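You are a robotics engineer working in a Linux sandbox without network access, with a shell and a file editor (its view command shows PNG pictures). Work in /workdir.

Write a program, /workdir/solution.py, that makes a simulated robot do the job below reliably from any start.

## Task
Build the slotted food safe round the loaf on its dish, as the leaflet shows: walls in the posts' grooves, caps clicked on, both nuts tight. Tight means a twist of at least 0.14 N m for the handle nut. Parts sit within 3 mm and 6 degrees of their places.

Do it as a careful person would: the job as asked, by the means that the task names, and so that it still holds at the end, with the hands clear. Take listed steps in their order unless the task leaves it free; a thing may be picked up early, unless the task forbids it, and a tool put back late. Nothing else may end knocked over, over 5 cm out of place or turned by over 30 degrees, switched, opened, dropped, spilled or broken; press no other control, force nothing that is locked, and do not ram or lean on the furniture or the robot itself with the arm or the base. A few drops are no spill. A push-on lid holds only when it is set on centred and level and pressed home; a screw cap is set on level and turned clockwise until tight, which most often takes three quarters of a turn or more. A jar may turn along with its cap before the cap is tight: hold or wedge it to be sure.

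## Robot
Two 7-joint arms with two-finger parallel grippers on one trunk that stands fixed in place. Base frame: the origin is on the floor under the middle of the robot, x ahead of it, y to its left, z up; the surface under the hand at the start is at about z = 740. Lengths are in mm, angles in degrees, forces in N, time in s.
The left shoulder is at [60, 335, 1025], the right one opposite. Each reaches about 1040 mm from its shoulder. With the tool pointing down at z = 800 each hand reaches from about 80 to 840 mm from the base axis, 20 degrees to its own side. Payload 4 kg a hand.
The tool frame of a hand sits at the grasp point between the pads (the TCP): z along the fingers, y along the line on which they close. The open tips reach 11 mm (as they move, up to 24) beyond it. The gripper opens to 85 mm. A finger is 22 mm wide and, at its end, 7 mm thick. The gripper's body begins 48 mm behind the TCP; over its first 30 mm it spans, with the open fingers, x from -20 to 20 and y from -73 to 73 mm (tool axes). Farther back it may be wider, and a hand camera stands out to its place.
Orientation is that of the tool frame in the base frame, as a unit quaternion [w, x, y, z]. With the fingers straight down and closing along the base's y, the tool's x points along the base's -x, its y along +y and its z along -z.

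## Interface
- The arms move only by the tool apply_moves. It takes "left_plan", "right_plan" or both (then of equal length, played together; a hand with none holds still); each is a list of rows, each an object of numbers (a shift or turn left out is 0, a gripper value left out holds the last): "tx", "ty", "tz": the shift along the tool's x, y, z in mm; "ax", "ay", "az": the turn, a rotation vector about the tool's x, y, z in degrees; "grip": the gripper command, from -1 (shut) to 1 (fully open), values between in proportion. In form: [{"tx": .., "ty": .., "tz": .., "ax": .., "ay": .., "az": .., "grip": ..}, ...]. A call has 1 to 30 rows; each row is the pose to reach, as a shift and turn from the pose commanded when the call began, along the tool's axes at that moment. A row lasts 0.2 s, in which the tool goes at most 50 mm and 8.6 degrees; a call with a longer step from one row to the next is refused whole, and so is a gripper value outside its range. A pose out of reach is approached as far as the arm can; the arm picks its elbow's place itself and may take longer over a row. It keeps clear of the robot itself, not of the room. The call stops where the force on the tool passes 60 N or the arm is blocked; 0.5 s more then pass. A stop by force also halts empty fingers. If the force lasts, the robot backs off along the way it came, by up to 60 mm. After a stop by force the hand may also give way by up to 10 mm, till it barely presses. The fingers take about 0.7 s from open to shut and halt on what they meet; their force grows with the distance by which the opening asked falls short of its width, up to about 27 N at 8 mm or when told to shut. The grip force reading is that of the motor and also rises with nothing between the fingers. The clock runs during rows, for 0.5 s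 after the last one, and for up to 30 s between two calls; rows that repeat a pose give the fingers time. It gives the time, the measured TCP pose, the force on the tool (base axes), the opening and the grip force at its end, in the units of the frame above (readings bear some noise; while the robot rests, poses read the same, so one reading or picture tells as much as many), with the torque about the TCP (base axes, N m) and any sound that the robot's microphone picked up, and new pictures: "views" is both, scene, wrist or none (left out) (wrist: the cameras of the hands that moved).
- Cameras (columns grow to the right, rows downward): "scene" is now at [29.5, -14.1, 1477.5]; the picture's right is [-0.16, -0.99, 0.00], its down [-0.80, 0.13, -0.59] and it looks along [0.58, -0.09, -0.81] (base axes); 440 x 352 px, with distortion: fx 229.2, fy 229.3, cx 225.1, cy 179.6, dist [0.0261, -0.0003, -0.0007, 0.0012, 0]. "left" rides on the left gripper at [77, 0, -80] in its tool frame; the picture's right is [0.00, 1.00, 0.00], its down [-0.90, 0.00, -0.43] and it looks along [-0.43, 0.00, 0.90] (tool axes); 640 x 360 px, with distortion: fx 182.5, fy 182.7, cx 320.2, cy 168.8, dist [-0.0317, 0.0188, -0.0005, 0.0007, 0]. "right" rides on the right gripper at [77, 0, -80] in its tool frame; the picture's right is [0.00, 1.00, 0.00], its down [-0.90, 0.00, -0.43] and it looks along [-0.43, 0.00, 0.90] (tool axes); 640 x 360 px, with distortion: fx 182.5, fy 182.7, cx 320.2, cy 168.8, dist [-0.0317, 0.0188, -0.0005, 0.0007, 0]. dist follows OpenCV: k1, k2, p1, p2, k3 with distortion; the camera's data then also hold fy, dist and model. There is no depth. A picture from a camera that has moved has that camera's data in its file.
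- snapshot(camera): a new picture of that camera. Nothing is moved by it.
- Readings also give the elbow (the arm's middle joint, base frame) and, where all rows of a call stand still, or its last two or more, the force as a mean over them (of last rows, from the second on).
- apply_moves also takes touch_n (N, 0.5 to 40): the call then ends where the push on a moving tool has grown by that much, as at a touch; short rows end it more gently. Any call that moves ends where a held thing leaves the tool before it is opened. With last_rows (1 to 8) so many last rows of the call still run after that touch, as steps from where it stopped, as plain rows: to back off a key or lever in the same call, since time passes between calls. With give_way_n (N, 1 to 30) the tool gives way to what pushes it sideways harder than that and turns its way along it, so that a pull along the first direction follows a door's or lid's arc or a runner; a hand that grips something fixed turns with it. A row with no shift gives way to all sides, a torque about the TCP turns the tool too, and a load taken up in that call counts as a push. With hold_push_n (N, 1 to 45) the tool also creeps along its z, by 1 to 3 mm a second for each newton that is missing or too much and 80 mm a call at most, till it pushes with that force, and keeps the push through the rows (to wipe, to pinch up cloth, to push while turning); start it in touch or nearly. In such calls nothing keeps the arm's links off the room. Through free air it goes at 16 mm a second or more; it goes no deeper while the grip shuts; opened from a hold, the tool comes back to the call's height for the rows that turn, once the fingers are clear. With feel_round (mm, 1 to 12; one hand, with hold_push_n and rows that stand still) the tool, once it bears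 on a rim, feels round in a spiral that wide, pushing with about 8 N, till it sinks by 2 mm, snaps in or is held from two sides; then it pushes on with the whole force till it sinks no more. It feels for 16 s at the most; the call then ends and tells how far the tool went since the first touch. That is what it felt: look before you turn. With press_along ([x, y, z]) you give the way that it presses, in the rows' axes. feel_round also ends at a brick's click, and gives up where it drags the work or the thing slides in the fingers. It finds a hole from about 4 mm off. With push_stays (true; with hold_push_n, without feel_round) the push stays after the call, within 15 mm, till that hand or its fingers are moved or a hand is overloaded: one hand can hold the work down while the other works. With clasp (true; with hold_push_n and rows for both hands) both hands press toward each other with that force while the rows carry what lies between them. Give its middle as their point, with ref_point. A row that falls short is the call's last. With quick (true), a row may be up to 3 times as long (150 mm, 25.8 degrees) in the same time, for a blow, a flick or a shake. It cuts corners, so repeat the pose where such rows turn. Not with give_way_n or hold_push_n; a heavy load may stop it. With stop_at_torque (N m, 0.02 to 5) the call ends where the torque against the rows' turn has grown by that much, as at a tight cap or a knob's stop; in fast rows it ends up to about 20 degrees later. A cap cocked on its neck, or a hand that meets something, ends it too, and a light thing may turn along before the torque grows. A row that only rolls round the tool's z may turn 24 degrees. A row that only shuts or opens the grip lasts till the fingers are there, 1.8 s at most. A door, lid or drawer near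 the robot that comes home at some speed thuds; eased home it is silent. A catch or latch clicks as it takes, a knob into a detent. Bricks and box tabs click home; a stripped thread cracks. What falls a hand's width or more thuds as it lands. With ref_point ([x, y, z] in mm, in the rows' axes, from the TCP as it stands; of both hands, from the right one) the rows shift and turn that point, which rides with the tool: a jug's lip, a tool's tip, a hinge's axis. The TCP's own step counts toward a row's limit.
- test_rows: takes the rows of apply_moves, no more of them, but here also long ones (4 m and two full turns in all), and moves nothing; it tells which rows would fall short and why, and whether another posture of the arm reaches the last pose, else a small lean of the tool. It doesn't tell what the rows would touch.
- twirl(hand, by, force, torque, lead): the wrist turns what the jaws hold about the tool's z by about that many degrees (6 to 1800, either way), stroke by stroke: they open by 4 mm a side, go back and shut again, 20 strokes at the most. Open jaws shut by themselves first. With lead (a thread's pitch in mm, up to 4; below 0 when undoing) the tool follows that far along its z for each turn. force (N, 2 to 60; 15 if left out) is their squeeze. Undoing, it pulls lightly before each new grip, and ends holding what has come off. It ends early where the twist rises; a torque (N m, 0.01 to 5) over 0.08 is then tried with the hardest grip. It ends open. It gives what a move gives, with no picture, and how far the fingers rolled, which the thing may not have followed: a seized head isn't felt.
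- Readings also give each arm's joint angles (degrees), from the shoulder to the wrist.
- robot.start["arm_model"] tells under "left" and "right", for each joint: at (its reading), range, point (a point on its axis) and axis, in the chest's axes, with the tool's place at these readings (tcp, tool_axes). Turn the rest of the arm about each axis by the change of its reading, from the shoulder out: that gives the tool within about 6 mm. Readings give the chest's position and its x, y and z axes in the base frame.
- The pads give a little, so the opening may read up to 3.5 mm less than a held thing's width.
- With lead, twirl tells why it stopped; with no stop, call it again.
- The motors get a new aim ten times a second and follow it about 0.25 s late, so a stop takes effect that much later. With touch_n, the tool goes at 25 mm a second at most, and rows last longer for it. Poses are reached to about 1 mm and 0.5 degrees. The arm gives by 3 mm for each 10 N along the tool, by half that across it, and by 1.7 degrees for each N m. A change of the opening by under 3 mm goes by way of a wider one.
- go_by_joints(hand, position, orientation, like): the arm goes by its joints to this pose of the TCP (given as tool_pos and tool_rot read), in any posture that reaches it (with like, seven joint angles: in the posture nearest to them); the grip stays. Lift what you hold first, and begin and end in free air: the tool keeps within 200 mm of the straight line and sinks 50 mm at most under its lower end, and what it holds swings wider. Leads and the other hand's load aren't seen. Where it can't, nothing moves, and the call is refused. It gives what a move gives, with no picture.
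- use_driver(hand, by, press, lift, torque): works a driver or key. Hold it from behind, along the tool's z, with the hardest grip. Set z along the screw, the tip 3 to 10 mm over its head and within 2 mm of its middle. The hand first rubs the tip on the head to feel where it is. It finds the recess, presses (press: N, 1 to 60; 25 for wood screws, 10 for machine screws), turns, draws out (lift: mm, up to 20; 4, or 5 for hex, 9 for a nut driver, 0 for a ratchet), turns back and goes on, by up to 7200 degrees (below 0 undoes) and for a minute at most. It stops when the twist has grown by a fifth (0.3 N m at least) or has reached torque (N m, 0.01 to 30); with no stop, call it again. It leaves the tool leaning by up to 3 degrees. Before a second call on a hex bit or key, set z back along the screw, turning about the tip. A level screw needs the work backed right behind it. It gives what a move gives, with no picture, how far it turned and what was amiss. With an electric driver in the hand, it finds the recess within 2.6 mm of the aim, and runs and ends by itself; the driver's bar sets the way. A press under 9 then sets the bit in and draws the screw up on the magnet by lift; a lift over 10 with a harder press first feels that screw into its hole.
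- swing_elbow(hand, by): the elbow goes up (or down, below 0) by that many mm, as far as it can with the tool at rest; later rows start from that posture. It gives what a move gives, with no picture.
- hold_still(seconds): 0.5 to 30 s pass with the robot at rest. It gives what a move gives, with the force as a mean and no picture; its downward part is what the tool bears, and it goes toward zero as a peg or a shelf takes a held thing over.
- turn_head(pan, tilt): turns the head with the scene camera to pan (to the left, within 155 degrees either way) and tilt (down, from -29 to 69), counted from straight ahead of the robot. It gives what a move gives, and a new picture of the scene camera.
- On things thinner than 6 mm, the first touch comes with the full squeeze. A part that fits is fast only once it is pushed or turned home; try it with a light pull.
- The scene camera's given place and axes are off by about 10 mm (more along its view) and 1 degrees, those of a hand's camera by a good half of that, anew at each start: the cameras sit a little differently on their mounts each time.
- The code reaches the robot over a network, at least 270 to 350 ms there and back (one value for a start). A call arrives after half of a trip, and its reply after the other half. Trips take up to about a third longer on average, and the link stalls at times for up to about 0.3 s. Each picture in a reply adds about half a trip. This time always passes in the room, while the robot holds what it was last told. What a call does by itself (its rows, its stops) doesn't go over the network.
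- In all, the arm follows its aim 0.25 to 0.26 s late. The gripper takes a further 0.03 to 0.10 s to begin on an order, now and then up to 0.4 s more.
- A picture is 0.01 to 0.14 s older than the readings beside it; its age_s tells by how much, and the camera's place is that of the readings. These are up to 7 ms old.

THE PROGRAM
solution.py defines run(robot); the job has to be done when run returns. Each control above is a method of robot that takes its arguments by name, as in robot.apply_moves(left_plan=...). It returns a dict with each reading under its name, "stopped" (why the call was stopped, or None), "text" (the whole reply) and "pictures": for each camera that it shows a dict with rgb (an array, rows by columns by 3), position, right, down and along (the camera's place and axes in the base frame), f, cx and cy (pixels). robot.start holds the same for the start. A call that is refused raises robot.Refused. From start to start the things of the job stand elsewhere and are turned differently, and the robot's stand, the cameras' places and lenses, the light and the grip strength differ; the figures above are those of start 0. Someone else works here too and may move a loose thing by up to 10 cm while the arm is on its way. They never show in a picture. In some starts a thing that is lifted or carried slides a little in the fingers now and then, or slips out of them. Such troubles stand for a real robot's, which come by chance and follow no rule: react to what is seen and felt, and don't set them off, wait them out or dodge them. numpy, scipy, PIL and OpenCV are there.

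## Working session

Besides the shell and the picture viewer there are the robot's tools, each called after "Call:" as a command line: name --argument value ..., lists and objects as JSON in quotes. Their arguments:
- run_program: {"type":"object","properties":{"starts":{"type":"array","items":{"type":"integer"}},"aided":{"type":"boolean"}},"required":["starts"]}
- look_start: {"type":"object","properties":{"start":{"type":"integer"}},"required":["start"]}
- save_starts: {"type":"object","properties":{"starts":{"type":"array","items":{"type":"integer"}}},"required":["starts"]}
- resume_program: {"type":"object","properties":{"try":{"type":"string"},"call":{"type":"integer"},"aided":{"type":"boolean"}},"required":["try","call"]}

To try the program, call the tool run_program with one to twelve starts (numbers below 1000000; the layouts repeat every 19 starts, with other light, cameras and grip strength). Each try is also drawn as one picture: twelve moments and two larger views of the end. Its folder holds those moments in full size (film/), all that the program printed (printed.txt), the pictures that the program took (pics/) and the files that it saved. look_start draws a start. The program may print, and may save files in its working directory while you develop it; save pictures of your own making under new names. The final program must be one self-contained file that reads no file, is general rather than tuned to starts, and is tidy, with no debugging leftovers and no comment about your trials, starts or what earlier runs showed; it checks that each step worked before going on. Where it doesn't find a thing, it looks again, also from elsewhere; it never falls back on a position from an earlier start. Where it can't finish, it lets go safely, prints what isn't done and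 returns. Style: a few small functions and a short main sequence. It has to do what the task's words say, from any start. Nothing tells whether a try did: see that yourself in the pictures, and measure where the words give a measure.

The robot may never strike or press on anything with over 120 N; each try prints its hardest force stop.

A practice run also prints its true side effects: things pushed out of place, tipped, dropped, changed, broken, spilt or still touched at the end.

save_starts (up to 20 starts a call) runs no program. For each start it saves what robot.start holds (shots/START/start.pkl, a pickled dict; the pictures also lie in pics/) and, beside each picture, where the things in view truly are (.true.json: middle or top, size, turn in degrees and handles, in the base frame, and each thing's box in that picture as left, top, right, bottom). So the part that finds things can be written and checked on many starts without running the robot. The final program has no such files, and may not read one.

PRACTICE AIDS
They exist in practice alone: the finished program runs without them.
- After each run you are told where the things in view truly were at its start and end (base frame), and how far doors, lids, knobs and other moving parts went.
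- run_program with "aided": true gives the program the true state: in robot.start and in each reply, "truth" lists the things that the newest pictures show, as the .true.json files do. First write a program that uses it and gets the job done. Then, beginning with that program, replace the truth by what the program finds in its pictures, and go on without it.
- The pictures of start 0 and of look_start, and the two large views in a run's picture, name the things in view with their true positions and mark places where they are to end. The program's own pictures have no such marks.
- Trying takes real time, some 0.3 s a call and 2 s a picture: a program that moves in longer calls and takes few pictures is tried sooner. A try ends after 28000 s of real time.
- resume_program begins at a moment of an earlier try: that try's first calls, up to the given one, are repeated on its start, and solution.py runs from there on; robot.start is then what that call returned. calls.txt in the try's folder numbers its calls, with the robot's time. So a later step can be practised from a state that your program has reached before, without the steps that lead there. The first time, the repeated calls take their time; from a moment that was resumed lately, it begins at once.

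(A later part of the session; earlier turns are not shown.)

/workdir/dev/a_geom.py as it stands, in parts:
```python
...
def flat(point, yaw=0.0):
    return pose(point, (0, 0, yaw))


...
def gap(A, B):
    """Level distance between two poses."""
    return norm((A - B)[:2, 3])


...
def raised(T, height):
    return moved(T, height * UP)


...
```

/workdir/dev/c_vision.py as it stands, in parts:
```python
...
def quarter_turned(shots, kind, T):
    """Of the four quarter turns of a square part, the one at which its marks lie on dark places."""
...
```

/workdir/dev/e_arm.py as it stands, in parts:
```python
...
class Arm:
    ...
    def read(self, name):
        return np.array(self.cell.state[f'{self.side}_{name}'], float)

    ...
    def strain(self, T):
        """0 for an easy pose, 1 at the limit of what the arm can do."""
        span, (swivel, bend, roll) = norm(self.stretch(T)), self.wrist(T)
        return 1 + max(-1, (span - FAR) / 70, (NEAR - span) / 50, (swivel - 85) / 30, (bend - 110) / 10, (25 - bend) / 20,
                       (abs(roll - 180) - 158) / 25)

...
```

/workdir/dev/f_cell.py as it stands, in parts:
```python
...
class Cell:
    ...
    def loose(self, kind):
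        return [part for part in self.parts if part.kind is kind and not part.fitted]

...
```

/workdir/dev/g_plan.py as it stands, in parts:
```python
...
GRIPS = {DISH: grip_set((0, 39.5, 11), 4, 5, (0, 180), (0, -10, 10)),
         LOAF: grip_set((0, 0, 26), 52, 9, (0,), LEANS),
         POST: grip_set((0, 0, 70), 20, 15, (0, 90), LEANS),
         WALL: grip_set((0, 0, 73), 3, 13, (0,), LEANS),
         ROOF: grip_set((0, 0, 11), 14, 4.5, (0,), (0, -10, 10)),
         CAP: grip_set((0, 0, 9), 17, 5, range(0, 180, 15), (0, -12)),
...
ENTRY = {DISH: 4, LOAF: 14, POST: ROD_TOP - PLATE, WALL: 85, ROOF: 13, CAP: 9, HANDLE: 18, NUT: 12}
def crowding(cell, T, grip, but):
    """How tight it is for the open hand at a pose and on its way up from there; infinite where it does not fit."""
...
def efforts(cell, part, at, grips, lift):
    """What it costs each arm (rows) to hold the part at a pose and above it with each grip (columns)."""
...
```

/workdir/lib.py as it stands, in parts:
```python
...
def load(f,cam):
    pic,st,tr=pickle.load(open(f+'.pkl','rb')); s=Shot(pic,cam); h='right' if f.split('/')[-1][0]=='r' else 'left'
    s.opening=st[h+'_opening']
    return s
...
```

```bash
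cd /workdir && cat dev/c_vision.py
```

```text
# ---------------------------------------------------------------- pictures

HAND_CAMERA = pose((77, 0, -80), (0, -25.48, 0)) @ pose(turn=(0, 0, 90))


def ramp(value, low, high):
    return np.clip((value - low) / (high - low), 0, 1).astype(np.float32)


def sample(image, uv):
    uv = np.asarray(uv, np.float32)
    return cv2.remap(image, uv[..., 0], uv[..., 1], cv2.INTER_LINEAR, borderMode=cv2.BORDER_REPLICATE)


class Camera:
    """What has been learnt of a camera: how it sits on its mount, and its colour cast."""

    def __init__(self):
        self.mount = np.eye(4)
        self.cast = np.zeros(2)


class Shot:
    def __init__(self, picture, camera):
        self.camera = camera
        self.rgb = picture['rgb'].astype(np.float32)
        u, _, v = np.linalg.svd(np.array([picture['right'], picture['down'], picture['along']], float).T)
        self.given = pose(picture['position'])
        self.given[:3, :3] = u @ v
        self.focal = np.array([picture['f'], picture.get('fy', picture['f'])])
        self.centre = np.array([picture['cx'], picture['cy']])
        self.dist = np.array(picture.get('dist', np.zeros(5)), float)
        self.tool = self.given @ inv(HAND_CAMERA)

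    @property
    def place(self):
        return self.given @ self.camera.mount

    def project(self, points, place=None):
        q = carry(inv(self.place if place is None else place), points)
        xy = np.clip(q[..., :2] / np.maximum(q[..., 2:], 1.0), -4, 4)
        x, y = xy[..., 0], xy[..., 1]
        k1, k2, p1, p2, k3 = self.dist
        r = x * x + y * y
        g = 1 + r * (k1 + r * (k2 + r * k3))
        bent = np.stack([x * g + 2 * p1 * x * y + p2 * (r + 2 * x * x), y * g + p1 * (r + 2 * y * y) + 2 * p2 * x * y], -1)
        return bent * self.focal + self.centre

    def inside(self, uv, margin=1):
        return ((uv >= margin) & (uv <= np.array(self.rgb.shape[1::-1]) - 1 - margin)).all(-1)

    @cached_property
    def ratios(self):
        log = np.log(cv2.GaussianBlur(self.rgb, (0, 0), 0.6) + 8)
        return log[..., [0, 2]] - log[..., [1]]

    def likeness(self, colour):
        """How much each pixel is of a colour, from 0 to 1."""
        red, blue = np.moveaxis(self.ratios - self.camera.cast, -1, 0)
        level = self.rgb.max(-1)
        if colour == 'green':
            return ramp(-red, 0.2, 0.48) * ramp(-blue, 0.05, 0.2)
        if colour == 'yellow':
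            return ramp(-blue - 1.2 * np.maximum(red - 0.2, 0), 0.55, 1.1) * ramp(red, -0.15, 0.0)
        if colour == 'dark':
            return 1 - ramp(level, 40, 150)
        if colour == 'brown':
            return ramp(red + 0.6 * blue, 0.04, 0.1) * ramp(red, 0.15, 0.3)
        if colour == 'wood':
            return ramp(red, 0.05, 0.15) * ramp(-blue, 0.2, 0.32)
        pale = ramp(blue, -0.36, -0.15) * ramp(red, -0.35, -0.2) * ramp(level, 40, 110)
        if colour == 'rim':
            return pale * ramp(cv2.morphologyEx(np.log(self.rgb.min(-1) + 20), cv2.MORPH_TOPHAT, np.ones((7, 7))), 0.05, 0.4)
        return pale * (0.3 + 0.7 * np.maximum(ramp(red + blue, -0.135, -0.075), ramp(level, 225, 245)))

    def cover(self, parts):
        """The pixels that these parts hide."""
        mask = np.zeros(self.rgb.shape[:2], np.uint8)
        for part in parts:
            for cloud in [np.vstack(part.kind.pieces)] if part.kind.pieces else []:
                points = carry(part.at, cloud)
                points = points[carry(inv(self.place), points)[:, 2] > 30]
                if len(points) > 2:
                    cv2.fillConvexPoly(mask, cv2.convexHull(self.project(points).round().astype(np.int32)), 1)
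        return cv2.dilate(mask, np.ones((5, 5)))


# ---------------------------------------------------------------- fitting outlines

def outline(shot, cloud, T):
    """Points (in the part's frame) along the outline of a convex piece, with their pixels and outward normals."""
    q = carry(inv(shot.place) @ T, cloud)
    if q[:, 2].min() < 10:
        return np.zeros((0, 3)), np.zeros((0, 2)), np.zeros((0, 2))
    plane = q[:, :2] / q[:, 2:] * shot.focal
    hull = cv2.convexHull(plane.astype(np.float32), returnPoints=False).ravel()
    hull = np.r_[hull, hull[0]]
    run = np.r_[0, np.cumsum(np.linalg.norm(np.diff(plane[hull], axis=0), axis=1) + 1e-9)]
    at = np.linspace(0, run[-1], int(np.clip(run[-1] / 2, 12, 240)), endpoint=False) + 0.01
    side = np.clip(np.searchsorted(run, at) - 1, 0, len(hull) - 2)
    share = ((at - run[side]) / (run[side + 1] - run[side]))[:, None]
    a, b = cloud[hull[side]], cloud[hull[side + 1]]
    points = a + (b - a) * share
    uv = shot.project(carry(T, points))
    along = shot.project(carry(T, points + (b - a) * 0.01)) - uv
    normal = np.c_[along[:, 1], -along[:, 0]] / (np.linalg.norm(along, axis=1, keepdims=True) + 1e-12)
    keep = shot.inside(uv, 3)
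    return points[keep], uv[keep], normal[keep]


def find_edges(shot, likeness, uv, normal, reach):
    """How far along each normal the part's colour ends, and whether such an edge is there at all."""
    t = np.arange(-reach - 3, reach + 3.01, 0.5)
    line = uv[:, None] + normal[:, None] * t[:, None]
    like, rgb = sample(likeness, line), sample(shot.rgb, line)
    step = (like[:, :-12] + like[:, 2:-10] - like[:, 10:-2] - like[:, 12:]) / 2
    slope = cv2.GaussianBlur(np.linalg.norm(rgb[:, 2:] - rgb[:, :-2], axis=2), (5, 1), 1.0)
    before, here, after = slope[:, 4:-6], slope[:, 5:-5], slope[:, 6:-4]
    merit = np.maximum(step, 0) * np.sqrt(here) * (here >= before) * (here > after) * (1 - 0.3 * (t[6:-6] / reach) ** 2)
    k = (np.arange(len(uv)), merit.argmax(1))
    shift = 0.25 * (before[k] - after[k]) / np.minimum(before[k] - 2 * here[k] + after[k], -1e-6)
    return t[6:-6][k[1]] + shift, (merit[k] > 0) & (step[k] > 0.25)


def match(shot, likeness, kind, T, reach):
    """Outline points of a part that meet an edge in the picture, and how many were looked for."""
    found, count = [(np.zeros((0, 3)), np.zeros((0, 2)), np.zeros((0, 2)))], 0
    for cloud, sign in [(c, 1) for c in kind.pieces] + [(c, -1) for c in kind.holes]:
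        points, uv, normal = outline(shot, cloud, T)
        if len(points):
            offset, good = find_edges(shot, likeness, uv, normal * sign, reach)
            found.append((points[good], (uv + normal * sign * offset[:, None])[good], (normal * sign)[good]))
            count += len(points)
    return [np.concatenate(column) for column in zip(*found)], count


def tamed(miss, scale):
    """Misses as they count in a sum of squares: large ones hardly more than small ones."""
    return np.sign(miss) * scale * np.sqrt(np.log1p((miss / scale) ** 2))


def fit(shots, kind, T, spread, reaches=(8, 5, 3, 2, 1.5), frame=None, camera=None):
    """Pose of a part whose outline best meets the pictures' edges, and the share of the outline that does.

    spread tells how far the pose may be off along and about each axis of frame (the part's own, if left out).
    With camera, that camera's mount is fitted too, with the help of the open pads in its pictures."""
    frame = T if frame is None else frame
    views = [(shot, shot.likeness(kind.colour), kind, None) for shot in shots]
    pads = [(shot, shot.likeness(PADS.colour), PADS, shot.tool) for shot in shots if camera]
    scale = np.r_[spread, (10, 10, 10, 1, 1, 1) if camera else np.zeros(6), 0.3]
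    free = scale > 0
    mount = camera.mount if camera else None

    def unpack(x):
        full = np.zeros(13)
        full[free] = x * scale[free]
        if camera:
            camera.mount = mount @ pose(full[6:9], full[9:12])
        return frame @ pose(full[:3], full[3:6]) @ inv(frame) @ T, full[12]

    def misses(x):
        part, swell = unpack(x)
        return np.concatenate([((shot.project(carry(part if at is None else at, points)) - uv) * normal).sum(1)
                               + swell * (at is None) for shot, at, ((points, uv, normal), _) in matches])

    x = np.zeros(free.sum())
    for reach in reaches:
        part = unpack(x)[0]
        matches = [(shot, at, match(shot, like, what, part if at is None else at, reach))
                   for shot, like, what, at in views + (pads if reach < 6 else [])]
        x = least_squares(lambda y: np.r_[tamed(misses(y), max(reach / 4, 0.4)), 0.5 * y], x, max_nfev=8).x
    share = (np.abs(misses(x)) < 0.8).sum() / max(sum(count for _, _, (_, count) in matches), 1)
    return unpack(x)[0], float(share)


def quarter_turned(shots, kind, T):
    """Of the four quarter turns of a square part, the one at which its marks lie on dark places."""
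    turns, dark = [T @ flat((0, 0, 0), yaw) for yaw in (0, 90, 180, 270)], np.zeros(4)
    for shot in shots:
        pits = cv2.morphologyEx(np.log(shot.rgb[..., 1] + 20), cv2.MORPH_BLACKHAT, np.ones((9, 9)))
        uv = np.array([shot.project(carry(turn, kind.marks)) for turn in turns])
        if shot.inside(uv).all():
            dark += sample(pits, uv).mean(1)
    quarter_turned.last = dark
    return turns[dark.argmax()]


def best_views(shots, kind, T, known, count=5):
    """The nearest pictures in which neither the hand nor a known thing hides the part."""
    corners = carry(T, np.vstack(kind.pieces))[None]

    def worth(shot):
        uv, free = shot.project(corners), cv2.blur(shot.rgb.max(-1), (7, 7)) * (1 - shot.cover(known))
        return (shot.inside(uv, 4) & (sample(free, uv) > 50)).mean() ** 2 / norm((shot.place - T)[:3, 3])
    return sorted(shots, key=worth)[-count:]


# ---------------------------------------------------------------- maps of the table

class Chart:
    """A level grid over the table, onto which pictures are laid."""

    def __init__(self, centre, half, step):
        self.step = step
        self.xy = np.stack(np.meshgrid(*[c + np.arange(-h, h + step / 2, step) for c, h in zip(centre[:2], half)], indexing='ij'), -1)

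    def lay(self, shot, image, z):
        """The picture's values at height z, and where the picture shows that place."""
        uv = shot.project(np.dstack([self.xy, np.full(self.xy.shape[:2], z)]))
        return sample(image, uv), shot.inside(uv)

    def point(self, index):
        return self.xy[0, 0] + self.step * np.asarray(index, float)

    def agreed(self, shots, colour, z, known=()):
        """The share of the pictures that show the colour there, of those in which nothing known hides the place."""
        votes = 0
        for shot in shots:
            like = shot.likeness(colour)
            free = 1 - shot.cover(known)
            both, seen = self.lay(shot, np.dstack([like, np.maximum(like, ramp(shot.rgb.max(-1), 50, 80))]) * free[..., None], z)
            votes = votes + both * seen[..., None]
        return votes[..., 0] / (votes[..., 1] + 0.5)

    def stencil(self, patch, yaw, open_back):
        """Weights that give the mean inside a patch less the mean round it."""
        _, _, length, width, rim = patch
        count = int((np.hypot(length, width) / 2 + 2 * rim) / self.step) + 2
        axis = np.arange(-count, count + 1) * self.step
        local = np.dstack(np.meshgrid(axis, axis, indexing='ij')) @ flat((0, 0, 0), yaw)[:2, :2]
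        out = (np.abs(local) - (length / 2, width / 2)).max(-1)
        inner = ramp(-out, -1, 1)
        outer = ramp(out, 1, 3) * (out < rim + 3) * (local[..., 1] < (width / 2 if open_back else np.inf))
        return inner / inner.sum() - outer / outer.sum()

    def search(self, shots, kind, known):
        """The places that look most like the part, best first, as (score, pose)."""
        layers = [self.agreed(shots, colour, BOARD + z, known) for colour, z, *_ in kind.patches]
        best, turn = np.zeros(self.xy.shape[:2], np.float32), np.zeros(self.xy.shape[:2])
        for yaw in np.arange(-120, -60, 2) if kind in (LEAFLET, PLANK) else np.arange(0, 180, min(30, 400 / kind.size[0])):
            score = np.min([cv2.filter2D(layer, -1, self.stencil(patch, yaw, kind is LEAFLET))
                            for layer, patch in zip(layers, kind.patches)], 0)
            turn[score > best], best = yaw, np.maximum(best, score)
        while best.max() > 0.12:
            index = np.unravel_index(best.argmax(), best.shape)
            T = flat((*self.xy[index], BOARD), turn[index])
            yield float(best[index]), T
            local = np.abs((self.xy - T[:2, 3]) @ T[:2, :2])
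            best[(local < np.multiply(kind.size[:2], 0.9) + 6).all(-1)] = 0


def rough_base(shots):
    return next(Chart((550, 0), (350, 500), 4).search(shots, BASE, []))[1]


def gauge(shots, base):
    """Learns a hand camera's colour cast from the table and its mount from the base. Gives the base's pose."""
    camera = shots[0].camera
    plate, table = Chart(base[:3, 3], (60, 60), 8), Chart(base[:3, 3], (260, 520), 8)
    for chart, z, colour, within in ((plate, BOARD + PLATE, (-0.66, -0.40), 9), (table, TABLE, (-0.08, -0.09), 0.07)):
        laid = [chart.lay(shot, np.dstack([shot.ratios - colour, shot.rgb.max(-1)]), z) for shot in shots]
        casts = np.concatenate([values[seen & (values[..., 2] > 70), :2] for values, seen in laid])
        camera.cast = np.median(casts[np.abs(casts - camera.cast).max(1) < within], 0)
    return fit(shots, BASE, base, BASE.loose, (24, 16, 8, 5, 3, 2, 1.5, 1.5), camera=camera)[0]


def detect(shots, kind, count, chart, known):
    """Up to count parts of a kind, apart from the known ones."""
    found, start = [], {LEAFLET: pose((0, -12, -8), (-27, 0, 0)), PLANK: pose((TABLE - BOARD) * UP)}.get(kind, np.eye(4))
    for score, T in itertools.islice(chart.search(shots, kind, known), count):
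        views = shots if kind in (LEAFLET, PLANK) else best_views(shots, kind, T, known)
        T, share = fit(views, kind, T @ start, kind.loose)
        found.append(Part(kind, quarter_turned(views, kind, T) if kind.marks else T))
        found[-1].info = score, share, quarter_turned.last if kind.marks else None
    return found
```

```bash
cd /workdir && cat dev/e_arm.py dev/f_cell.py
```

```text
# ---------------------------------------------------------------- the arms

UPPER, FORE, WRIST, FAR, NEAR = 420.8, 314.3, 309.0, 722.0, 265.0


def tip(opening):
    """How far the fingertips reach beyond the TCP."""
    return float(np.sqrt(61.6 ** 2 - (min(opening, 85) / 2 - 4.8) ** 2) - 37.3)


@cache
def hand_points(opening):
    """Points on the hand's skin, in the tool frame."""
    w, e = opening / 2, tip(opening)
    finger = np.r_[block((-7.9, w, e - 1), (7.9, w + 6.5, e), 8), block((-11, w, e - 38), (11, w + 6.5, e - 3), 8),
                   block((-8, w + 7, e - 40), (8, w + 12.5, e - 11), 8), block((-13, w, e - 62), (13, w + 33, e - 42), 12)]
    return np.r_[finger, finger * (1, -1, 1), block((-20, -73, -80), (20, 73, -52), 15),
                 block((50, -25, -110), (105, 25, -62), 13), np.vstack([ring(46, -z, corners=12) for z in range(75, 360, 25)])]


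def line(a, b, step=45.0, twist=0.0):
    """Poses from a to b, one a row. twist is the turn about the upright on the way, which may pass half a turn."""
    rest = turn_of(inv(flat((0, 0, 0), twist) @ a) @ b)
    rows = int(max(1, np.ceil(norm(b[:3, 3] - a[:3, 3]) / step), np.ceil((abs(twist) + norm(rest)) / 8)))
    poses = [flat((0, 0, 0), twist * f) @ a @ pose(turn=rest * f) for f in np.arange(1, rows + 1) / rows]
    for i, T in enumerate(poses):
        T[:3, 3] = a[:3, 3] + (b - a)[:3, 3] * (i + 1) / rows
    return poses


class Arm:
    def __init__(self, cell, side):
        start = cell.robot.start
        self.cell, self.side, self.sign = cell, side, 1 if side == 'left' else -1
        self.shoulder = np.add(start['chest position'], start['arm_model'][side]['point'][1])
        self.home = pointing_down((330, 600 * self.sign, 1030), 100 * self.sign)
        self.camera, self.bias = Camera(), np.zeros(3)
        self.base = None            # the base of the safe, as this arm's camera sees it
        self.held, self.in_hand = None, None

    def read(self, name):
        return np.array(self.cell.state[f'{self.side}_{name}'], float)

    @property
    def tool(self):
        T = pose(self.read('tool_pos') + self.bias)
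        T[:3, :3] = Rotation.from_quat(np.roll(self.read('tool_rot'), -1)).as_matrix()
        return T

    @property
    def opening(self):
        return float(self.read('opening'))

    def stretch(self, T):
        """From the shoulder to the wrist."""
        return carry(T, -WRIST * UP) - self.shoulder

    def wrist(self, T):
        """With the elbow up: how far the wrist is swivelled and bent, and its roll, which cannot pass 0."""
        v, (_, y, z) = self.stretch(T), T[:3, :3].T
        span, side = norm(v), np.array([-v[1], v[0], 0]) / norm(v[:2])
        dip = np.arccos(np.clip((FORE ** 2 + span ** 2 - UPPER ** 2) / (2 * FORE * span), -1, 1))
        forearm = (v * np.cos(dip) + np.cross(side, v) * np.sin(dip)) / span
        axis = np.cross(forearm, z)
        return between(axis, side), between(forearm, z), np.degrees(np.arctan2(np.cross(y, axis) @ z, axis @ y)) % 360

    def twist(self, T):
        """The tool's yaw, counted so that it runs without a jump over the range of the last joint."""
        x, y, _ = self.stretch(T)
        return np.degrees(np.arctan2(y, x)) + self.wrist(T)[2]

    def strain(self, T):
        """0 for an easy pose, 1 at the limit of what the arm can do."""
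        span, (swivel, bend, roll) = norm(self.stretch(T)), self.wrist(T)
        return 1 + max(-1, (span - FAR) / 70, (NEAR - span) / 50, (swivel - 85) / 30, (bend - 110) / 10, (25 - bend) / 20,
                       (abs(roll - 180) - 158) / 25)

    def within_reach(self, T):
        """The pose, shifted level toward or away from the shoulder as far as needed."""
        v = self.stretch(T)
        low, high = np.sqrt(np.maximum(np.square([NEAR, FAR]) - v[2] ** 2, 0))
        return moved(T, np.r_[v[:2] * (np.clip(norm(v[:2]), low, high) / norm(v[:2]) - 1), 0])

    def rows(self, steps, opening=None, **options):
        """One call, with its rows given as steps in the tool frame. Tells whether it was stopped."""
        plan = [dict(zip(('tx', 'ty', 'tz', 'ax', 'ay', 'az'), map(float, np.r_[T[:3, 3], turn_of(T)]))) for T in steps]
        if opening is not None:
            plan = [dict(row, grip=float(np.clip(opening / 42.6 - 1, -1, 1))) for row in plan]
        self.cell.state = self.cell.robot.apply_moves(**{f'{self.side}_plan': plan}, **options)
        return bool(self.cell.state['stopped'])

    def jaws(self, opening):
        self.rows([np.eye(4)], opening)

    def follow(self, poses, opening=None, **options):
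        """Goes through poses of the base frame. Tells whether it was stopped."""
        while poses:
            here = inv(self.tool)
            steps = list(itertools.takewhile(lambda T: norm(turn_of(T)) < 165, (here @ T for T in poses[:30])))
            lead = line(np.eye(4), steps[0], 49)[:-1]
            steps = (lead + steps)[:30]
            poses = poses[len(steps) - len(lead):]
            if self.rows(steps, opening, **options):
                return True
        return False

    def go(self, goal, step=20.0, opening=None, **options):
        """Goes straight to the goal. Tells whether it was stopped."""
        return self.follow(line(self.tool, goal, step), opening, **options)

    def look(self):
        shot = Shot(self.cell.robot.snapshot(camera=self.side)['pictures'][self.side], self.camera)
        self.bias += 0.2 * (shot.tool - self.tool)[:3, 3]
        return shot

    def skin(self, opening):
        """Points on the hand and on what it holds, in the tool frame."""
        points = hand_points(round(opening))
        if self.held:
            half = np.divide(self.held.kind.size, 2)
            points = np.r_[points, carry(self.in_hand, block(half * (-1, -1, 0), half * (1, 1, 2), 12))]
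        return points

    def route(self, goal, opening):
        """Up, across and down to the goal, as low as leaves room all the way across."""
        start, skin, best = self.tool, self.skin(max(opening or 0, self.opening)), None
        twist = self.twist(goal) - self.twist(start)
        ends = min(self.cell.room([T], skin) for T in (start, goal))
        for height in max(start[2, 3], goal[2, 3]) + np.arange(0, 300, 20):
            a, b = (raised(T, height - T[2, 3]) for T in (start, goal))
            a, b = (T if np.allclose(T, end) else self.within_reach(T) for T, end in ((a, start), (b, goal)))
            across = [self.within_reach(T) for T in line(a, b, 15, twist)[:-1]] + [b]
            room = min(self.cell.room([a] + across, skin), self.cell.room(line(start, a, 15) + line(b, goal, 15), skin) + 30 - ends)
            if best is None or room > best[0] + 1:
                best = room, [start, a] + [self.within_reach(T) for T in line(a, b, 40, twist)[:-1]] + [b, b, goal]
            if room >= 25:
                break
        return [T for a, b in zip(best[1], best[1][1:]) for T in line(a, b)]

    def travel(self, goal, opening=None):
        self.cell.other(self).park()
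        if self.follow(self.route(goal, opening) + [goal], opening) or norm((self.tool - goal)[:3, 3]) > 8:
            raise Trouble(f'the {self.side} hand did not get through: {self.cell.state["stopped"]}')

    def park(self):
        if gap(self.tool, self.home) > 30:
            self.follow(self.route(self.home, None))

    def unwind(self):
        """Goes home by the joints, into the posture with the elbow up."""
        try:
            self.cell.state = self.cell.robot.go_by_joints(
                hand=self.side, position=self.home[:3, 3].tolist(), like=[-45, 15, -10, 95, 0, 70, 120],
                orientation=np.roll(Rotation.from_matrix(self.home[:3, :3]).as_quat(), 1).tolist())
        except self.cell.robot.Refused:
            self.park()


# ---------------------------------------------------------------- the work place

class Cell:
    def __init__(self, robot):
        self.robot, self.state = robot, robot.start
        self.arms = [Arm(self, 'right'), Arm(self, 'left')]
        self.parts, self.board, self.base = [], None, None

    def other(self, arm):
        return self.arms[arm is self.arms[0]]

    def loose(self, kind):
        return [part for part in self.parts if part.kind is kind and not part.fitted]

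    def near(self, cloud, within, but=()):
        """The distances from the points to the things that may be within so much of them."""
        low, high, held = cloud.min(0), cloud.max(0), [arm.held for arm in self.arms]
        return [part.distance(cloud) for part in self.parts if part not in but and part not in held
                and norm(part.at[:3, 3] - np.clip(part.at[:3, 3], low, high)) < norm(part.kind.size * np.array([0.5, 0.5, 1])) + within]

    def room(self, poses, points, but=()):
        """The least distance from points riding on these poses to anything that stands about."""
        cloud = np.concatenate([carry(T, points) for T in poses])
        return min([60.0, cloud[:, 2].min() - BOARD] + self.near(cloud, 60, but))

    def ground(self, point):
        """The height of the surface under a point."""
        return BOARD if self.board.distance(np.array([[*point[:2], BOARD - 5]])) < 0 else TABLE

    def views(self, arm, centre):
        """Pictures of the arm's half of the table, from high and low and from opposite sides."""
        shots = []
        for x, y, z, yaw in ((-200, 330, 1130, 30), (-200, 110, 1130, 15), (-80, 20, 1020, 15), (-10, 10, 1010, 100),
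                             (100, 130, 1130, 180), (100, 380, 1130, 180)):
            T = pointing_down((centre[0] + x, centre[1] + y * arm.sign, z), yaw * arm.sign) @ pose(-HAND_CAMERA[:3, 3])
            arm.travel(arm.within_reach(T), 85)
            shots.append(arm.look())
        return shots

    def survey(self):
        rough = rough_base([Shot(picture, Camera()) for picture in self.state['pictures'].values()])
        for arm in self.arms[::-1]:
            arm.unwind()
        self.take_stock(rough, [self.views(arm, rough[:2, 3]) for arm in self.arms])

    def take_stock(self, rough, series):
        shots = sum(series, [])
        for arm, own in zip(self.arms, series):
            arm.base = gauge(own, rough)
        self.base = quarter_turned(shots, BASE, self.arms[0].base)
        for arm in self.arms:
            arm.base = arm.base @ flat((0, 0, 0), 90 * round(yaw_of(inv(arm.base) @ self.base) / 90))
        centre = self.base[:2, 3]
        self.parts = [Part(BASE, self.base, True)] + [Part(ROD, self.base @ flat((x, y, 0)), True) for x, y in CORNERS]
        self.board, = detect(shots, PLANK, 1, Chart(centre, (400, 650), 5), self.parts)
        self.parts += detect(shots, LEAFLET, 1, Chart(centre + (200, 0), (130, 550), 2), self.parts)
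        for kind, count in KIT.items():
            self.parts += detect(shots, kind, count, Chart(centre - (20, 0), (320, 600), 2), self.parts)
        self.parts += [Part(RACK, flat(wall.at[:3, 3], yaw_of(wall.at)), True) for wall in self.loose(WALL)]
```

```bash
cd /workdir && cat dev/g_plan.py dev/t12.py lib.py dev/z_survey.py
```

```text
# ---------------------------------------------------------------- choosing hand and grip

@dataclass(eq=False)
class Grip:
    tool: np.ndarray                # in the part's frame
    width: float
    cost: float

    @property
    def gape(self):
        return self.width + (18 if self.width > 40 else 13)


def grip_set(point, width, depth, turns, leans=(0,), frame=np.eye(4)):
    """Grips from above on a point, with the tips so much past it, for the part's turns and both sides of the camera."""
    return [Grip(flat((0, 0, 0), turn) @ pose(point) @ frame @ pointing_down((0, 0, 0), yaw, lean) @ pose((0, 0, depth - tip(width))),
                 width, abs(lean) / 25) for turn in turns for yaw in (0, 180) for lean in leans]


LEANS = (0, -10, 10, -20, 20, -30)
GRIPS = {DISH: grip_set((0, 39.5, 11), 4, 5, (0, 180), (0, -10, 10)),
         LOAF: grip_set((0, 0, 26), 52, 9, (0,), LEANS),
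         POST: grip_set((0, 0, 70), 20, 15, (0, 90), LEANS),
         WALL: grip_set((0, 0, 73), 3, 13, (0,), LEANS),
         ROOF: grip_set((0, 0, 11), 14, 4.5, (0,), (0, -10, 10)),
         CAP: grip_set((0, 0, 9), 17, 5, range(0, 180, 15), (0, -12)),
         HANDLE: grip_set((0, 0, 45), 12, 11, (0,), LEANS),
         NUT: grip_set((0, 0, 7), 20.5, 4.5, range(0, 180, 15))}
ENTRY = {DISH: 4, LOAF: 14, POST: ROD_TOP - PLATE, WALL: 85, ROOF: 13, CAP: 9, HANDLE: 18, NUT: 12}


def crowding(cell, T, grip, but):
    """How tight it is for the open hand at a pose and on its way up from there; infinite where it does not fit."""
    cloud = np.concatenate([carry(raised(T, height), hand_points(round(grip.gape))) for height in (0, 12, 25, 45)])
    distances = np.array(cell.near(cloud, 15, but) + [15])
    if min(distances.min(), cloud[:, 2].min() - TABLE, cell.board.distance(cloud)) < 1:
        return np.inf
    return (np.maximum(1 - distances / 15, 0) ** 2).sum() * 2


def efforts(cell, part, at, grips, lift):
    """What it costs each arm (rows) to hold the part at a pose and above it with each grip (columns)."""
    table = np.full((2, len(grips)), np.inf)
    for j, grip in enumerate(grips):
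        T = at @ grip.tool
        strains = np.array([max(arm.strain(T), arm.strain(raised(T, lift))) for arm in cell.arms])
        if strains.min() < 1 and T[2, 2] < -0.45:
            table[:, j] = np.where(strains < 1, 2 * strains ** 2, np.inf) + crowding(cell, T, grip, [part]) + grip.cost / 2
    return table


@dataclass
class Move:
    cost: float
    part: Part
    arm: Arm
    grip: Grip
    goal: np.ndarray


def best_move(cell, part, grips, taking, goals, puttings):
    total = taking + np.array(puttings)
    g, a, j = np.unravel_index(total.argmin(), total.shape)
    return Move(total.min(), part, cell.arms[a], grips[j], goals[g])


def direct_move(cell, kind, places):
    """The move of a part to a place of the safe (in its frame) that leaves the others a way too."""
    parts, grips = cell.loose(kind), GRIPS[kind]
    takings = [efforts(cell, part, part.at, grips, 45) for part in parts]
    moves = []
    for place in places:
        goals = [place @ flat((0, 0, 0), turn) for turn in np.arange(0, 360, kind.period or 15)]
        puttings = [efforts(cell, None, cell.base @ goal, grips, ENTRY[kind] + 15) for goal in goals]
        moves.append([best_move(cell, part, grips, taking, goals, puttings) for part, taking in zip(parts, takings)])
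    pairs = zip(*linear_sum_assignment([[min(move.cost, 99) for move in row] for row in moves]))
    return min((moves[i][j] for i, j in pairs), key=lambda move: move.cost + 0.3 * (gap(move.arm.tool, move.arm.home) < 30))

exec(open('/workdir/lib.py').read())
import sys,time
class R: pass
def make(n):
    r=R(); r.start=pickle.load(open(f'/workdir/shots/{n}/start.pkl','rb')); cell=Cell(r)
    d=[Part(K[a],b) for a,b in pickle.load(open(f'/workdir/data/det{n}.pk','rb'))]
    cell.board=d.pop(); cell.base=d[0].at; d[0].fitted=True
    cell.parts=d+[Part(ROD, cell.base @ flat((x, y, 0)), True) for x, y in CORNERS]
    cell.parts += [Part(RACK, flat(wall.at[:3, 3], yaw_of(wall.at)), True) for wall in cell.loose(WALL)]
    for p in cell.parts:
        if p.kind in (CAP,NUT): p.at=flat((*p.at[:2,3],cell.ground(p.at[:3,3])))
    return cell
PLACES={DISH:[flat((0,0,PLATE))],LOAF:[flat((0,0,PLATE+3))],POST:[flat((x,y,PLATE),180+90*i) for i,(x,y) in enumerate(CORNERS)],
 WALL:[flat((0,0,0),90*i)@flat((0,PITCH,PLATE)) for i in range(4)],ROOF:[flat((0,0,PLATE+85))],CAP:[flat((x,y,PLATE+89)) for x,y in CORNERS],
 HANDLE:[flat((0,0,PLATE+89))],NUT:[flat((x,0,PLATE+95)) for x in (-STUD,STUD)]}
if __name__=='__main__':
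  for n in map(int,sys.argv[1:]) if sys.argv[1:] else ALL[:-1]:
    cell=make(n); t=time.time(); print(n,end=': ')
    for kind,places in PLACES.items():
        places=list(places); print(kind.name,end=' ')
        while places:
            m=direct_move(cell,kind,places)
            print(f'{m.arm.side[0]}{m.cost:.1f}'+('*' if m.grip.cost else ''),end=' ')
            m.part.at=cell.base@m.goal; m.part.fitted=True
            places=[p for p in places if gap(p,m.goal)>1]
    print(round(time.time()-t),flush=True)
import pickle,glob
exec(''.join(open(f).read() for f in sorted(glob.glob('/workdir/dev/[a-h]_*.py'))))
np.set_printoptions(precision=2, suppress=True, linewidth=160)
def load(f,cam):
    pic,st,tr=pickle.load(open(f+'.pkl','rb')); s=Shot(pic,cam); h='right' if f.split('/')[-1][0]=='r' else 'left'
    s.opening=st[h+'_opening']
    return s
def vec(T): return np.r_[T[:3,3],turn_of(T)]
def draw(shot,items,scale=3,box=None,pad=25):
    im=cv2.resize(shot.rgb.astype(np.uint8)[...,::-1],None,fx=scale,fy=scale,interpolation=cv2.INTER_CUBIC); U=[]
    for kind,T in items:
        for c in list(kind.pieces)+list(kind.holes):
            for u in outline(shot,c,T)[1]:
                U.append(u); cv2.circle(im,tuple(np.round((u+.5)*scale-.5).astype(int)),1,(255,0,255),-1)
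    if box=='auto' and U:
        U=np.array(U); lo=np.maximum(U.min(0)-pad,0).astype(int)*scale; hi=(U.max(0)+pad).astype(int)*scale
        im=im[lo[1]:hi[1],lo[0]:hi[0]]
    return np.ascontiguousarray(im[::-1,::-1])
def tile(ims,cols,fn='/workdir/v/a.png',size=None):
    if size: ims=[cv2.resize(i,None,fx=min(size[0]/i.shape[1],size[1]/i.shape[0]),fy=min(size[0]/i.shape[1],size[1]/i.shape[0]),interpolation=cv2.INTER_AREA) for i in ims]
    h=max(i.shape[0] for i in ims); w=max(i.shape[1] for i in ims)
    ims=[cv2.copyMakeBorder(i,0,h-i.shape[0],0,w-i.shape[1],0) for i in ims]
    while len(ims)%cols: ims.append(np.zeros_like(ims[0]))
    cv2.imwrite(fn,np.vstack([np.hstack(ims[i:i+cols]) for i in range(0,len(ims),cols)]))
def survey(n):
    c,pics=pickle.load(open(f'/workdir/data/{n}.pkl','rb'))
    cams={'left':Camera(),'right':Camera()}
    return c,{s:[Shot(p,cams[s]) for h,p,st in pics if h==s] for s in cams},cams
def bgr(s): return np.ascontiguousarray(s.rgb.astype(np.uint8)[::-1,::-1,::-1])
def calibrated(n):
    c,S,cams=survey(n); cal=pickle.load(open('/workdir/data/cal.pk','rb'))
    for h in cams: T,cams[h].mount,cams[h].cast=cal[n,h]
    return T,S['right']+S['left']
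import os
ALL=sorted(int(f[:-4]) for f in os.listdir('/workdir/data') if f[:-4].isdigit())
K={k.name:k for k in [BASE,LEAFLET,PLANK,*KIT]}
def dets(n,name): return [(K[a],b) for a,b in pickle.load(open(f'/workdir/data/det{n}.pk','rb')) if a==name]
def crop(s,p,r,size):
    u=s.project(np.array([p],float))[0]; k=size/(2*r*182/norm(s.place[:3,3]-p))
    M=np.array([[-k,0,size/2+k*u[0]],[0,-k,size/2+k*u[1]]]); return cv2.warpAffine(np.ascontiguousarray(s.rgb.astype(np.uint8)[...,::-1]),M,(size,size),flags=cv2.INTER_CUBIC)
import pickle
def run(robot):
    cell = Cell(robot)
    pics=[]
    snap=robot.snapshot
    class Rb:
        def __getattr__(s,n): return getattr(robot,n)
        def snapshot(s,camera):
            r=snap(camera=camera); pics.append((camera,r['pictures'][camera],{k:v for k,v in cell.state.items() if k!='pictures'})); 
            return r
    cell.robot=Rb()
    c=rough_base([Shot(p,Camera()) for p in robot.start['pictures'].values()]); print(c)
    for arm in cell.arms[::-1]:
        arm.unwind(); print(cell.state['time_s'],arm.read('tool_pos'),arm.read('joint angles'))
    for arm in cell.arms: cell.survey(arm,c); print(arm.read('joint angles'))
    pickle.dump((c,pics),open('survey.pkl','wb'))
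```

View /workdir/start0/pics/000_scene.png

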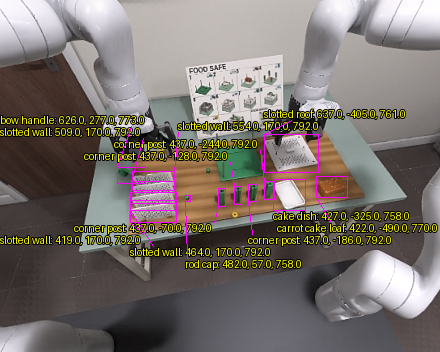

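```bash
cd /workdir && ls runs/010_start12 runs/010_start12/film | head -40; cat runs/010_start12/calls.txt | head -30; python3 -c "
import pickle
s=pickle.load(open('shots/0/start.pkl','rb')); print(s.keys()); print(s['text'][:1500] if 'text' in s else '')"; cat shots/0/pics/*scene*.true.json | head -c 2500
```

```text
runs/010_start12:
calls.txt
film
film.png
pics
printed.txt
solution.py
survey.pkl

runs/010_start12/film:
00_0s.png
01_7s.png
02_7s.png
03_13s.png
04_19s.png
05_27s.png
06_27s.png
07_34s.png
08_41s.png
09_49s.png
10_49s.png
11_49s.png
1 3.3 s go_by_joints
2 6.6 s go_by_joints
3 9.6 s apply_moves
4 9.9 s snapshot
5 12.6 s apply_moves
6 12.9 s snapshot
7 15.5 s apply_moves
8 15.8 s snapshot
9 19.4 s apply_moves
10 19.7 s snapshot
11 23.7 s apply_moves
12 24.0 s snapshot
13 27.0 s apply_moves
14 27.3 s snapshot
15 30.9 s apply_moves
16 31.2 s snapshot
17 33.9 s apply_moves
18 34.3 s snapshot
19 36.9 s apply_moves
20 37.3 s snapshot
21 40.9 s apply_moves
22 41.2 s snapshot
23 45.2 s apply_moves
24 45.5 s snapshot
25 48.5 s apply_moves
26 48.8 s snapshot
dict_keys(['stopped', 'text', 'time_s', 'left_tool_pos', 'left_tool_rot', 'left_force', 'left_wrist_torque', 'left_opening', 'left_grasp_force', 'left_joint angles', 'left_elbow', 'right_tool_pos', 'right_tool_rot', 'right_force', 'right_wrist_torque', 'right_opening', 'right_grasp_force', 'right_joint angles', 'right_elbow', 'chest position', 'chest axes', 'head pan, tilt', 'pictures', 'arm_model'])
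time_s: 0.0
left_tool_pos: [445.0, 114.6, 1049.4]
left_tool_rot: [0.0, 0.0, 1.0, -0.001]
left_force: [0.2, 0.6, 0.0]
left_wrist_torque: [0.03, 0.01, 0.04]
left_opening: 85.5
left_grasp_force: 0.0
left_joint angles: [1.3, 23.7, -42.1, 82.3, 15.8, 80.0, 136.4]
left_elbow: [223.4, 333.5, 1409.9]
right_tool_pos: [458.8, -291.3, 1019.4]
right_tool_rot: [0.0, 0.0, 1.0, 0.0]
right_force: [0.5, -0.2, -0.2]
right_wrist_torque: [-0.02, 0.03, 0.0]
right_opening: 85.5
right_grasp_force: 0.0
right_joint angles: [-43.5, 39.7, -86.2, 93.4, 39.8, 84.9, 134.2]
right_elbow: [245.1, -521.4, 1353.7]
chest position: [-0.1, -0.2, 1024.7]
chest axes: [[1.0, 0.0004, 0.0], [-0.0004, 1.0, 0.0], [0.0, 0.0, 1.0]]
head pan, tilt: [-9.3, 54.2]
{"time_s": 0.0, "things": [{"name": "cake dish", "centre": [427.0, -325.0, 758.0], "size": [116.0, 84.0, 16.0], "yaw": 8.0, "tilt": 0, "foot_top_z": [750.0, 766.0], "box": [273, 179, 305, 210]}, {"name": "carrot cake loaf", "centre": [422.0, -490.0, 770.0], "size": [96.0, 52.0, 40.0], "yaw": -82.0, "tilt": 0, "foot_top_z": [750.0, 790.0], "box": [316, 176, 347, 197]}, {"name": "corner post", "centre": [437.0, -70.0, 792.0], "size": [20.0, 20.0, 85.0], "yaw": -90.0, "tilt": 0, "foot_top_z": [750.0, 835.0], "box": [218, 188, 225, 206]}, {"name": "corner post", "centre": [437.0, -128.0, 792.0], "size": [20.0, 20.0, 85.0], "yaw": -180.0, "tilt": 0, "foot_top_z": [750.0, 835.0], "box": [234, 186, 241, 204]}, {"name": "corner post", "centre": [437.0, -186.0, 792.0], "size": [20.0, 20.0, 85.0], "yaw": 90.0, "tilt": 0, "foot_top_z": [750.0, 835.0], "box": [248, 184, 257, 201]}, {"name": "corner post", "centre": [437.0, -244.0, 792.0], "size": [20.0, 20.0, 85.0], "yaw": 0.0, "tilt": 0, "foot_top_z": [750.0, 835.0], "box": [264, 181, 274, 199]}, {"name": "slotted wall",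 "centre": [419.0, 170.0, 792.0], "size": [137.0, 3.0, 84.0], "yaw": -90.0, "tilt": 3, "foot_top_z": [750.0, 834.0], "box": [130, 203, 176, 222]}, {"name": "slotted wall", "centre": [464.0, 170.0, 792.0], "size": [137.0, 3.0, 84.0], "yaw": -90.0, "tilt": 3, "foot_top_z": [750.0, 834.0], "box": [130, 192, 176, 210]}, {"name": "slotted wall", "centre": [509.0, 170.0, 792.0], "size": [137.0, 3.0, 84.0], "yaw": -90.0, "tilt": 3, "foot_top_z": [750.0, 834.0], "box": [131, 181, 175, 200]}, {"name": "slotted wall", "centre": [554.0, 170.0, 792.0], "size": [137.0, 3.0, 84.0], "yaw": -90.0, "tilt": 3, "foot_top_z": [750.0, 834.0], "box": [132, 171, 174, 190]}, {"name": "slotted roof", "centre": [637.0, -405.0, 761.0], "size": [180.0, 180.0, 22.0], "yaw": -87.0, "tilt": 0, "foot_top_z": [750.0, 772.0], "box": [264, 134, 318, 172]}, {"name": "bow handle", "centre": [626.0, 277.0, 773.0], "size": [146.0, 20.0, 52.0], "yaw": 49.0, "tilt": 6, "foot_top_z": [740.0, 807.0], "box": [117, 167, 145, 183]}, {"name": "rod cap", "centre": [596.0, -39.0, 758.0], "size": [17.0, 17.0, 16.0], "yaw": 55.0, "tilt": 0, "foot_top_z": [750.0, 766.0]}, {"name": "rod cap", "centre": [482.0, 57.0, 758.0], "size": [17.0, 17.0, 16.0], "yaw": 16.0, "tilt": 0, "foot_top_z": [750.0, 766.0], "box": [185, 195, 190, 201]}, {"name": "rod cap", "centre": [591.0, 174.0, 758.0], "size": [17.0, 17.0, 16.0], "yaw": 60.0, "tilt": 0, "foot_top_z": [7
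```

```bash
cd /workdir && python3 - <<'E'
import re
s=open('dev/c_vision.py').read()
s=s.replace("    quarter_turned.last = dark\n","").replace("        found[-1].info = score, share, quarter_turned.last if kind.marks else None\n","")
open('dev/c_vision.py','w').write(s)
s=open('dev/g_plan.py').read()
a=s.index('def efforts'); 
s=s[:a]+'''def efforts(cell, part, places, grips, lift):
    """What it costs to hold the part at a place and above it, by place, arm and grip."""
    table, known = np.full((len(places), 2, len(grips)), np.inf), {}
    for (i, at), (j, grip) in itertools.product(enumerate(places), enumerate(grips)):
        T = at @ grip.tool
        key = (T.round(2) + 0).tobytes()
        if key not in known and T[2, 2] < -0.45:
            strains = np.array([max(arm.strain(T), arm.strain(raised(T, lift))) for arm in cell.arms])
            known[key] = np.where(strains < 1, 2 * strains ** 2, np.inf) + (crowding(cell, T, grip, [part]) if strains.min() < 1 else 0)
        table[i, :, j] = known.get(key, np.inf) + grip.cost / 2
    return table


@dataclass
class Move:
    cost: float
    part: Part
    arm: Arm
    grip: Grip
    goal: np.ndarray


def best_move(cell, part, grips, goals, total):
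    g, a, j = np.unravel_index(total.argmin(), total.shape)
    return Move(total.min(), part, cell.arms[a], grips[j], goals[g])


def direct_move(cell, kind, places):
    """The move of a part to a place of the safe (in its frame) that leaves the others a way too."""
    parts, grips = cell.loose(kind), GRIPS[kind]
    takings = [efforts(cell, part, [part.at], grips, 45) for part in parts]
    moves = []
    for place in places:
        goals = [place @ flat((0, 0, 0), turn) for turn in np.arange(0, 360, kind.period or 15)]
        putting = efforts(cell, None, [cell.base @ goal for goal in goals], grips, ENTRY[kind] + 15)
        moves.append([best_move(cell, part, grips, goals, taking + putting) for part, taking in zip(parts, takings)])
    pairs = zip(*linear_sum_assignment([[min(move.cost, 99) for move in row] for row in moves]))
    return min((moves[i][j] for i, j in pairs), key=lambda move: move.cost + 0.3 * (gap(move.arm.tool, move.arm.home) < 30))
'''
open('dev/g_plan.py','w').write(s)
E
(python3 dev/t12.py 0 1 2 3 4 5 6 7 8 > /tmp/a.txt &  python3 dev/t12.py 9 10 11 12 14 15 16 17 18 > /tmp/b.txt; wait); cat /tmp/a.txt /tmp/b.txt; ls data; cat runs/010_start12/pics/*004*.json 2>/dev/null | head -30; ls runs/010_start12/pics | head
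```

```text
0: dish r1.9* loaf r1.2* post r0.0 r0.1 r0.5* r0.6* wall r0.0 r0.3 r0.5* r1.1* roof r0.0 cap r1.5 l1.7 r3.2 rinf handle l1.9* nut r2.3 rinf 4
1: dish l1.2 loaf r1.9* post r0.0 l0.0 l0.1 l0.3 wall l0.0 l0.2 r0.4* r0.4 roof r0.2 cap l1.5 r1.5 l3.5* l7.7* handle l0.0 nut r1.3 l1.4 5
2: dish l1.2 loaf r1.7* post l0.0 r0.1 r0.1 l0.5* wall l0.0 l0.0 r0.5* r0.8* roof r0.0 cap l1.5 l1.9 r2.0 l2.6* handle l0.4* nut l0.7 l2.6 4
3: dish l1.2 loaf r0.7 post r0.0 l0.0 l0.1 l0.2 wall l0.0 l0.3 r0.3 r0.4* roof r0.2 cap r1.5 l1.5 l1.5 r4.1 handle l0.2 nut l0.8 rinf 5
4: dish l1.2 loaf l1.2* post l0.0 r0.0 l0.1 r0.2 wall l0.3 r0.4* r0.7* l0.7 roof r0.7 cap r1.5 r1.5 l3.1 r4.1 handle l0.0 nut rinf rinf 6
5: dish r2.4* loaf r1.6* post l0.1 r0.4* r0.4* r0.7* wall r0.0 r0.0 r0.0 r0.2 roof r0.1 cap r1.5 l1.5 r1.6 l2.4* handle r0.7* nut l1.5 rinf 5
6: dish l1.4* loaf r0.8 post l0.0 r0.1 r0.1 l0.6* wall l0.0 l0.0 r0.5* r0.8* roof r0.0 cap r1.5 l1.7 l2.2 l2.5* handle r3.0 nut l0.9 rinf 5
7: dish l1.4 loaf r2.1* post l0.0 l0.0 r0.1 l0.1 wall r0.1 l0.3 r0.4 r0.4* roof r0.8 cap r1.5 r2.0 r2.4* l2.7* handle l0.0 nut l0.7 r0.7 5
8: dish l1.2 loaf r1.2* post l0.0 r0.0 r0.3 l0.4* wall l0.0 l0.0 l0.6* r0.8* roof r0.0 cap l1.7 l2.4* l1.5 rinf handle l0.1 nut r0.8 r0.9 5
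9: dish l1.2 loaf r1.6* post l0.0 l0.0 r0.1 l0.2 wall r0.1 l0.3 r0.4 r0.4* roof r0.5* cap l1.5 r1.7 l1.9 r2.7* handle rinf nut l1.4 rinf 4
10: dish l1.2 loaf r1.5* post l0.0 r0.0 l0.1 l0.3 wall l0.0 l0.2 r0.4* r0.4 roof r0.2 cap l1.5 l1.6 r2.5* l3.9* handle l0.0 nut l0.7 l1.3 4
11: dish l1.3 loaf r1.0* post r0.0 l0.0 l0.1 l0.2 wall l0.0 r0.3 l0.3 r0.4* roof r0.4* cap l1.5 r1.5 l1.6 l1.7 handle l0.0 nut l0.7 l1.3 5
12: dish l2.4* loaf r1.9* post r0.0 l0.1 r0.2 r0.5* wall r0.0 l0.2 l0.3 r0.4* roof r0.0 cap l1.5 r1.5 r1.5 r2.3 handle l0.9* nut r0.8 r1.1 5
14: dish l1.3 loaf r1.7* post r0.0 l0.0 l0.1 l0.3 wall l0.0 l0.3 r0.4 r0.4* roof r0.2 cap r1.5 r1.5 l1.5 l1.6 handle l0.0 nut r0.7 l0.8 5
15: dish l1.2 loaf l1.0* post l0.0 r0.0 l0.1 l0.2 wall l0.0 l0.2 r0.4* r0.5 roof r0.2 cap r1.5 r1.5 l1.5 l1.6 handle r3.8* nut r0.7 rinf 5
16: dish l1.3 loaf r1.6* post r0.0 l0.0 l0.1 l0.2 wall l0.0 l0.3 r0.3 r0.4* roof r0.2 cap l1.5 r1.8 l2.1 r3.3 handle l0.1 nut l0.7 l1.2 5
17: dish l1.2 loaf r2.0* post r0.0 l0.0 l0.0 r0.1 wall l0.0 l0.3 r0.7* l0.8* roof r0.1 cap l1.5 l1.5 r2.0 r3.5 handle rinf nut l1.3 rinf 6
18: dish l1.4* loaf l2.9* post l0.0 l0.1 l0.2 r0.4* wall r0.0 r0.0 r0.0 l0.2 roof r0.7 cap r1.5 r1.7 r1.8 l3.8 handle l0.1 nut l0.8 rinf 5
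0.pkl
1.pkl
10.pkl
11.pkl
12.pkl
14.pkl
15.pkl
16.pkl
17.pkl
18.pkl
2.pkl
3.pkl
32.pkl
4.pkl
42.pkl
5.pkl
6.pkl
7.pkl
8.pkl
9.pkl
cal.pk
det0.pk
det1.pk
det10.pk
det11.pk
det12.pk
det14.pk
det15.pk
det16.pk
det17.pk
det18.pk
det2.pk
det3.pk
det32.pk
det4.pk
det42.pk
det5.pk
det6.pk
det7.pk
det8.pk
det9.pk
000_left.json
000_left.png
000_right.json
000_right.png
000_scene.json
000_scene.png
005_right.json
005_right.png
008_right.json
008_right.png
```

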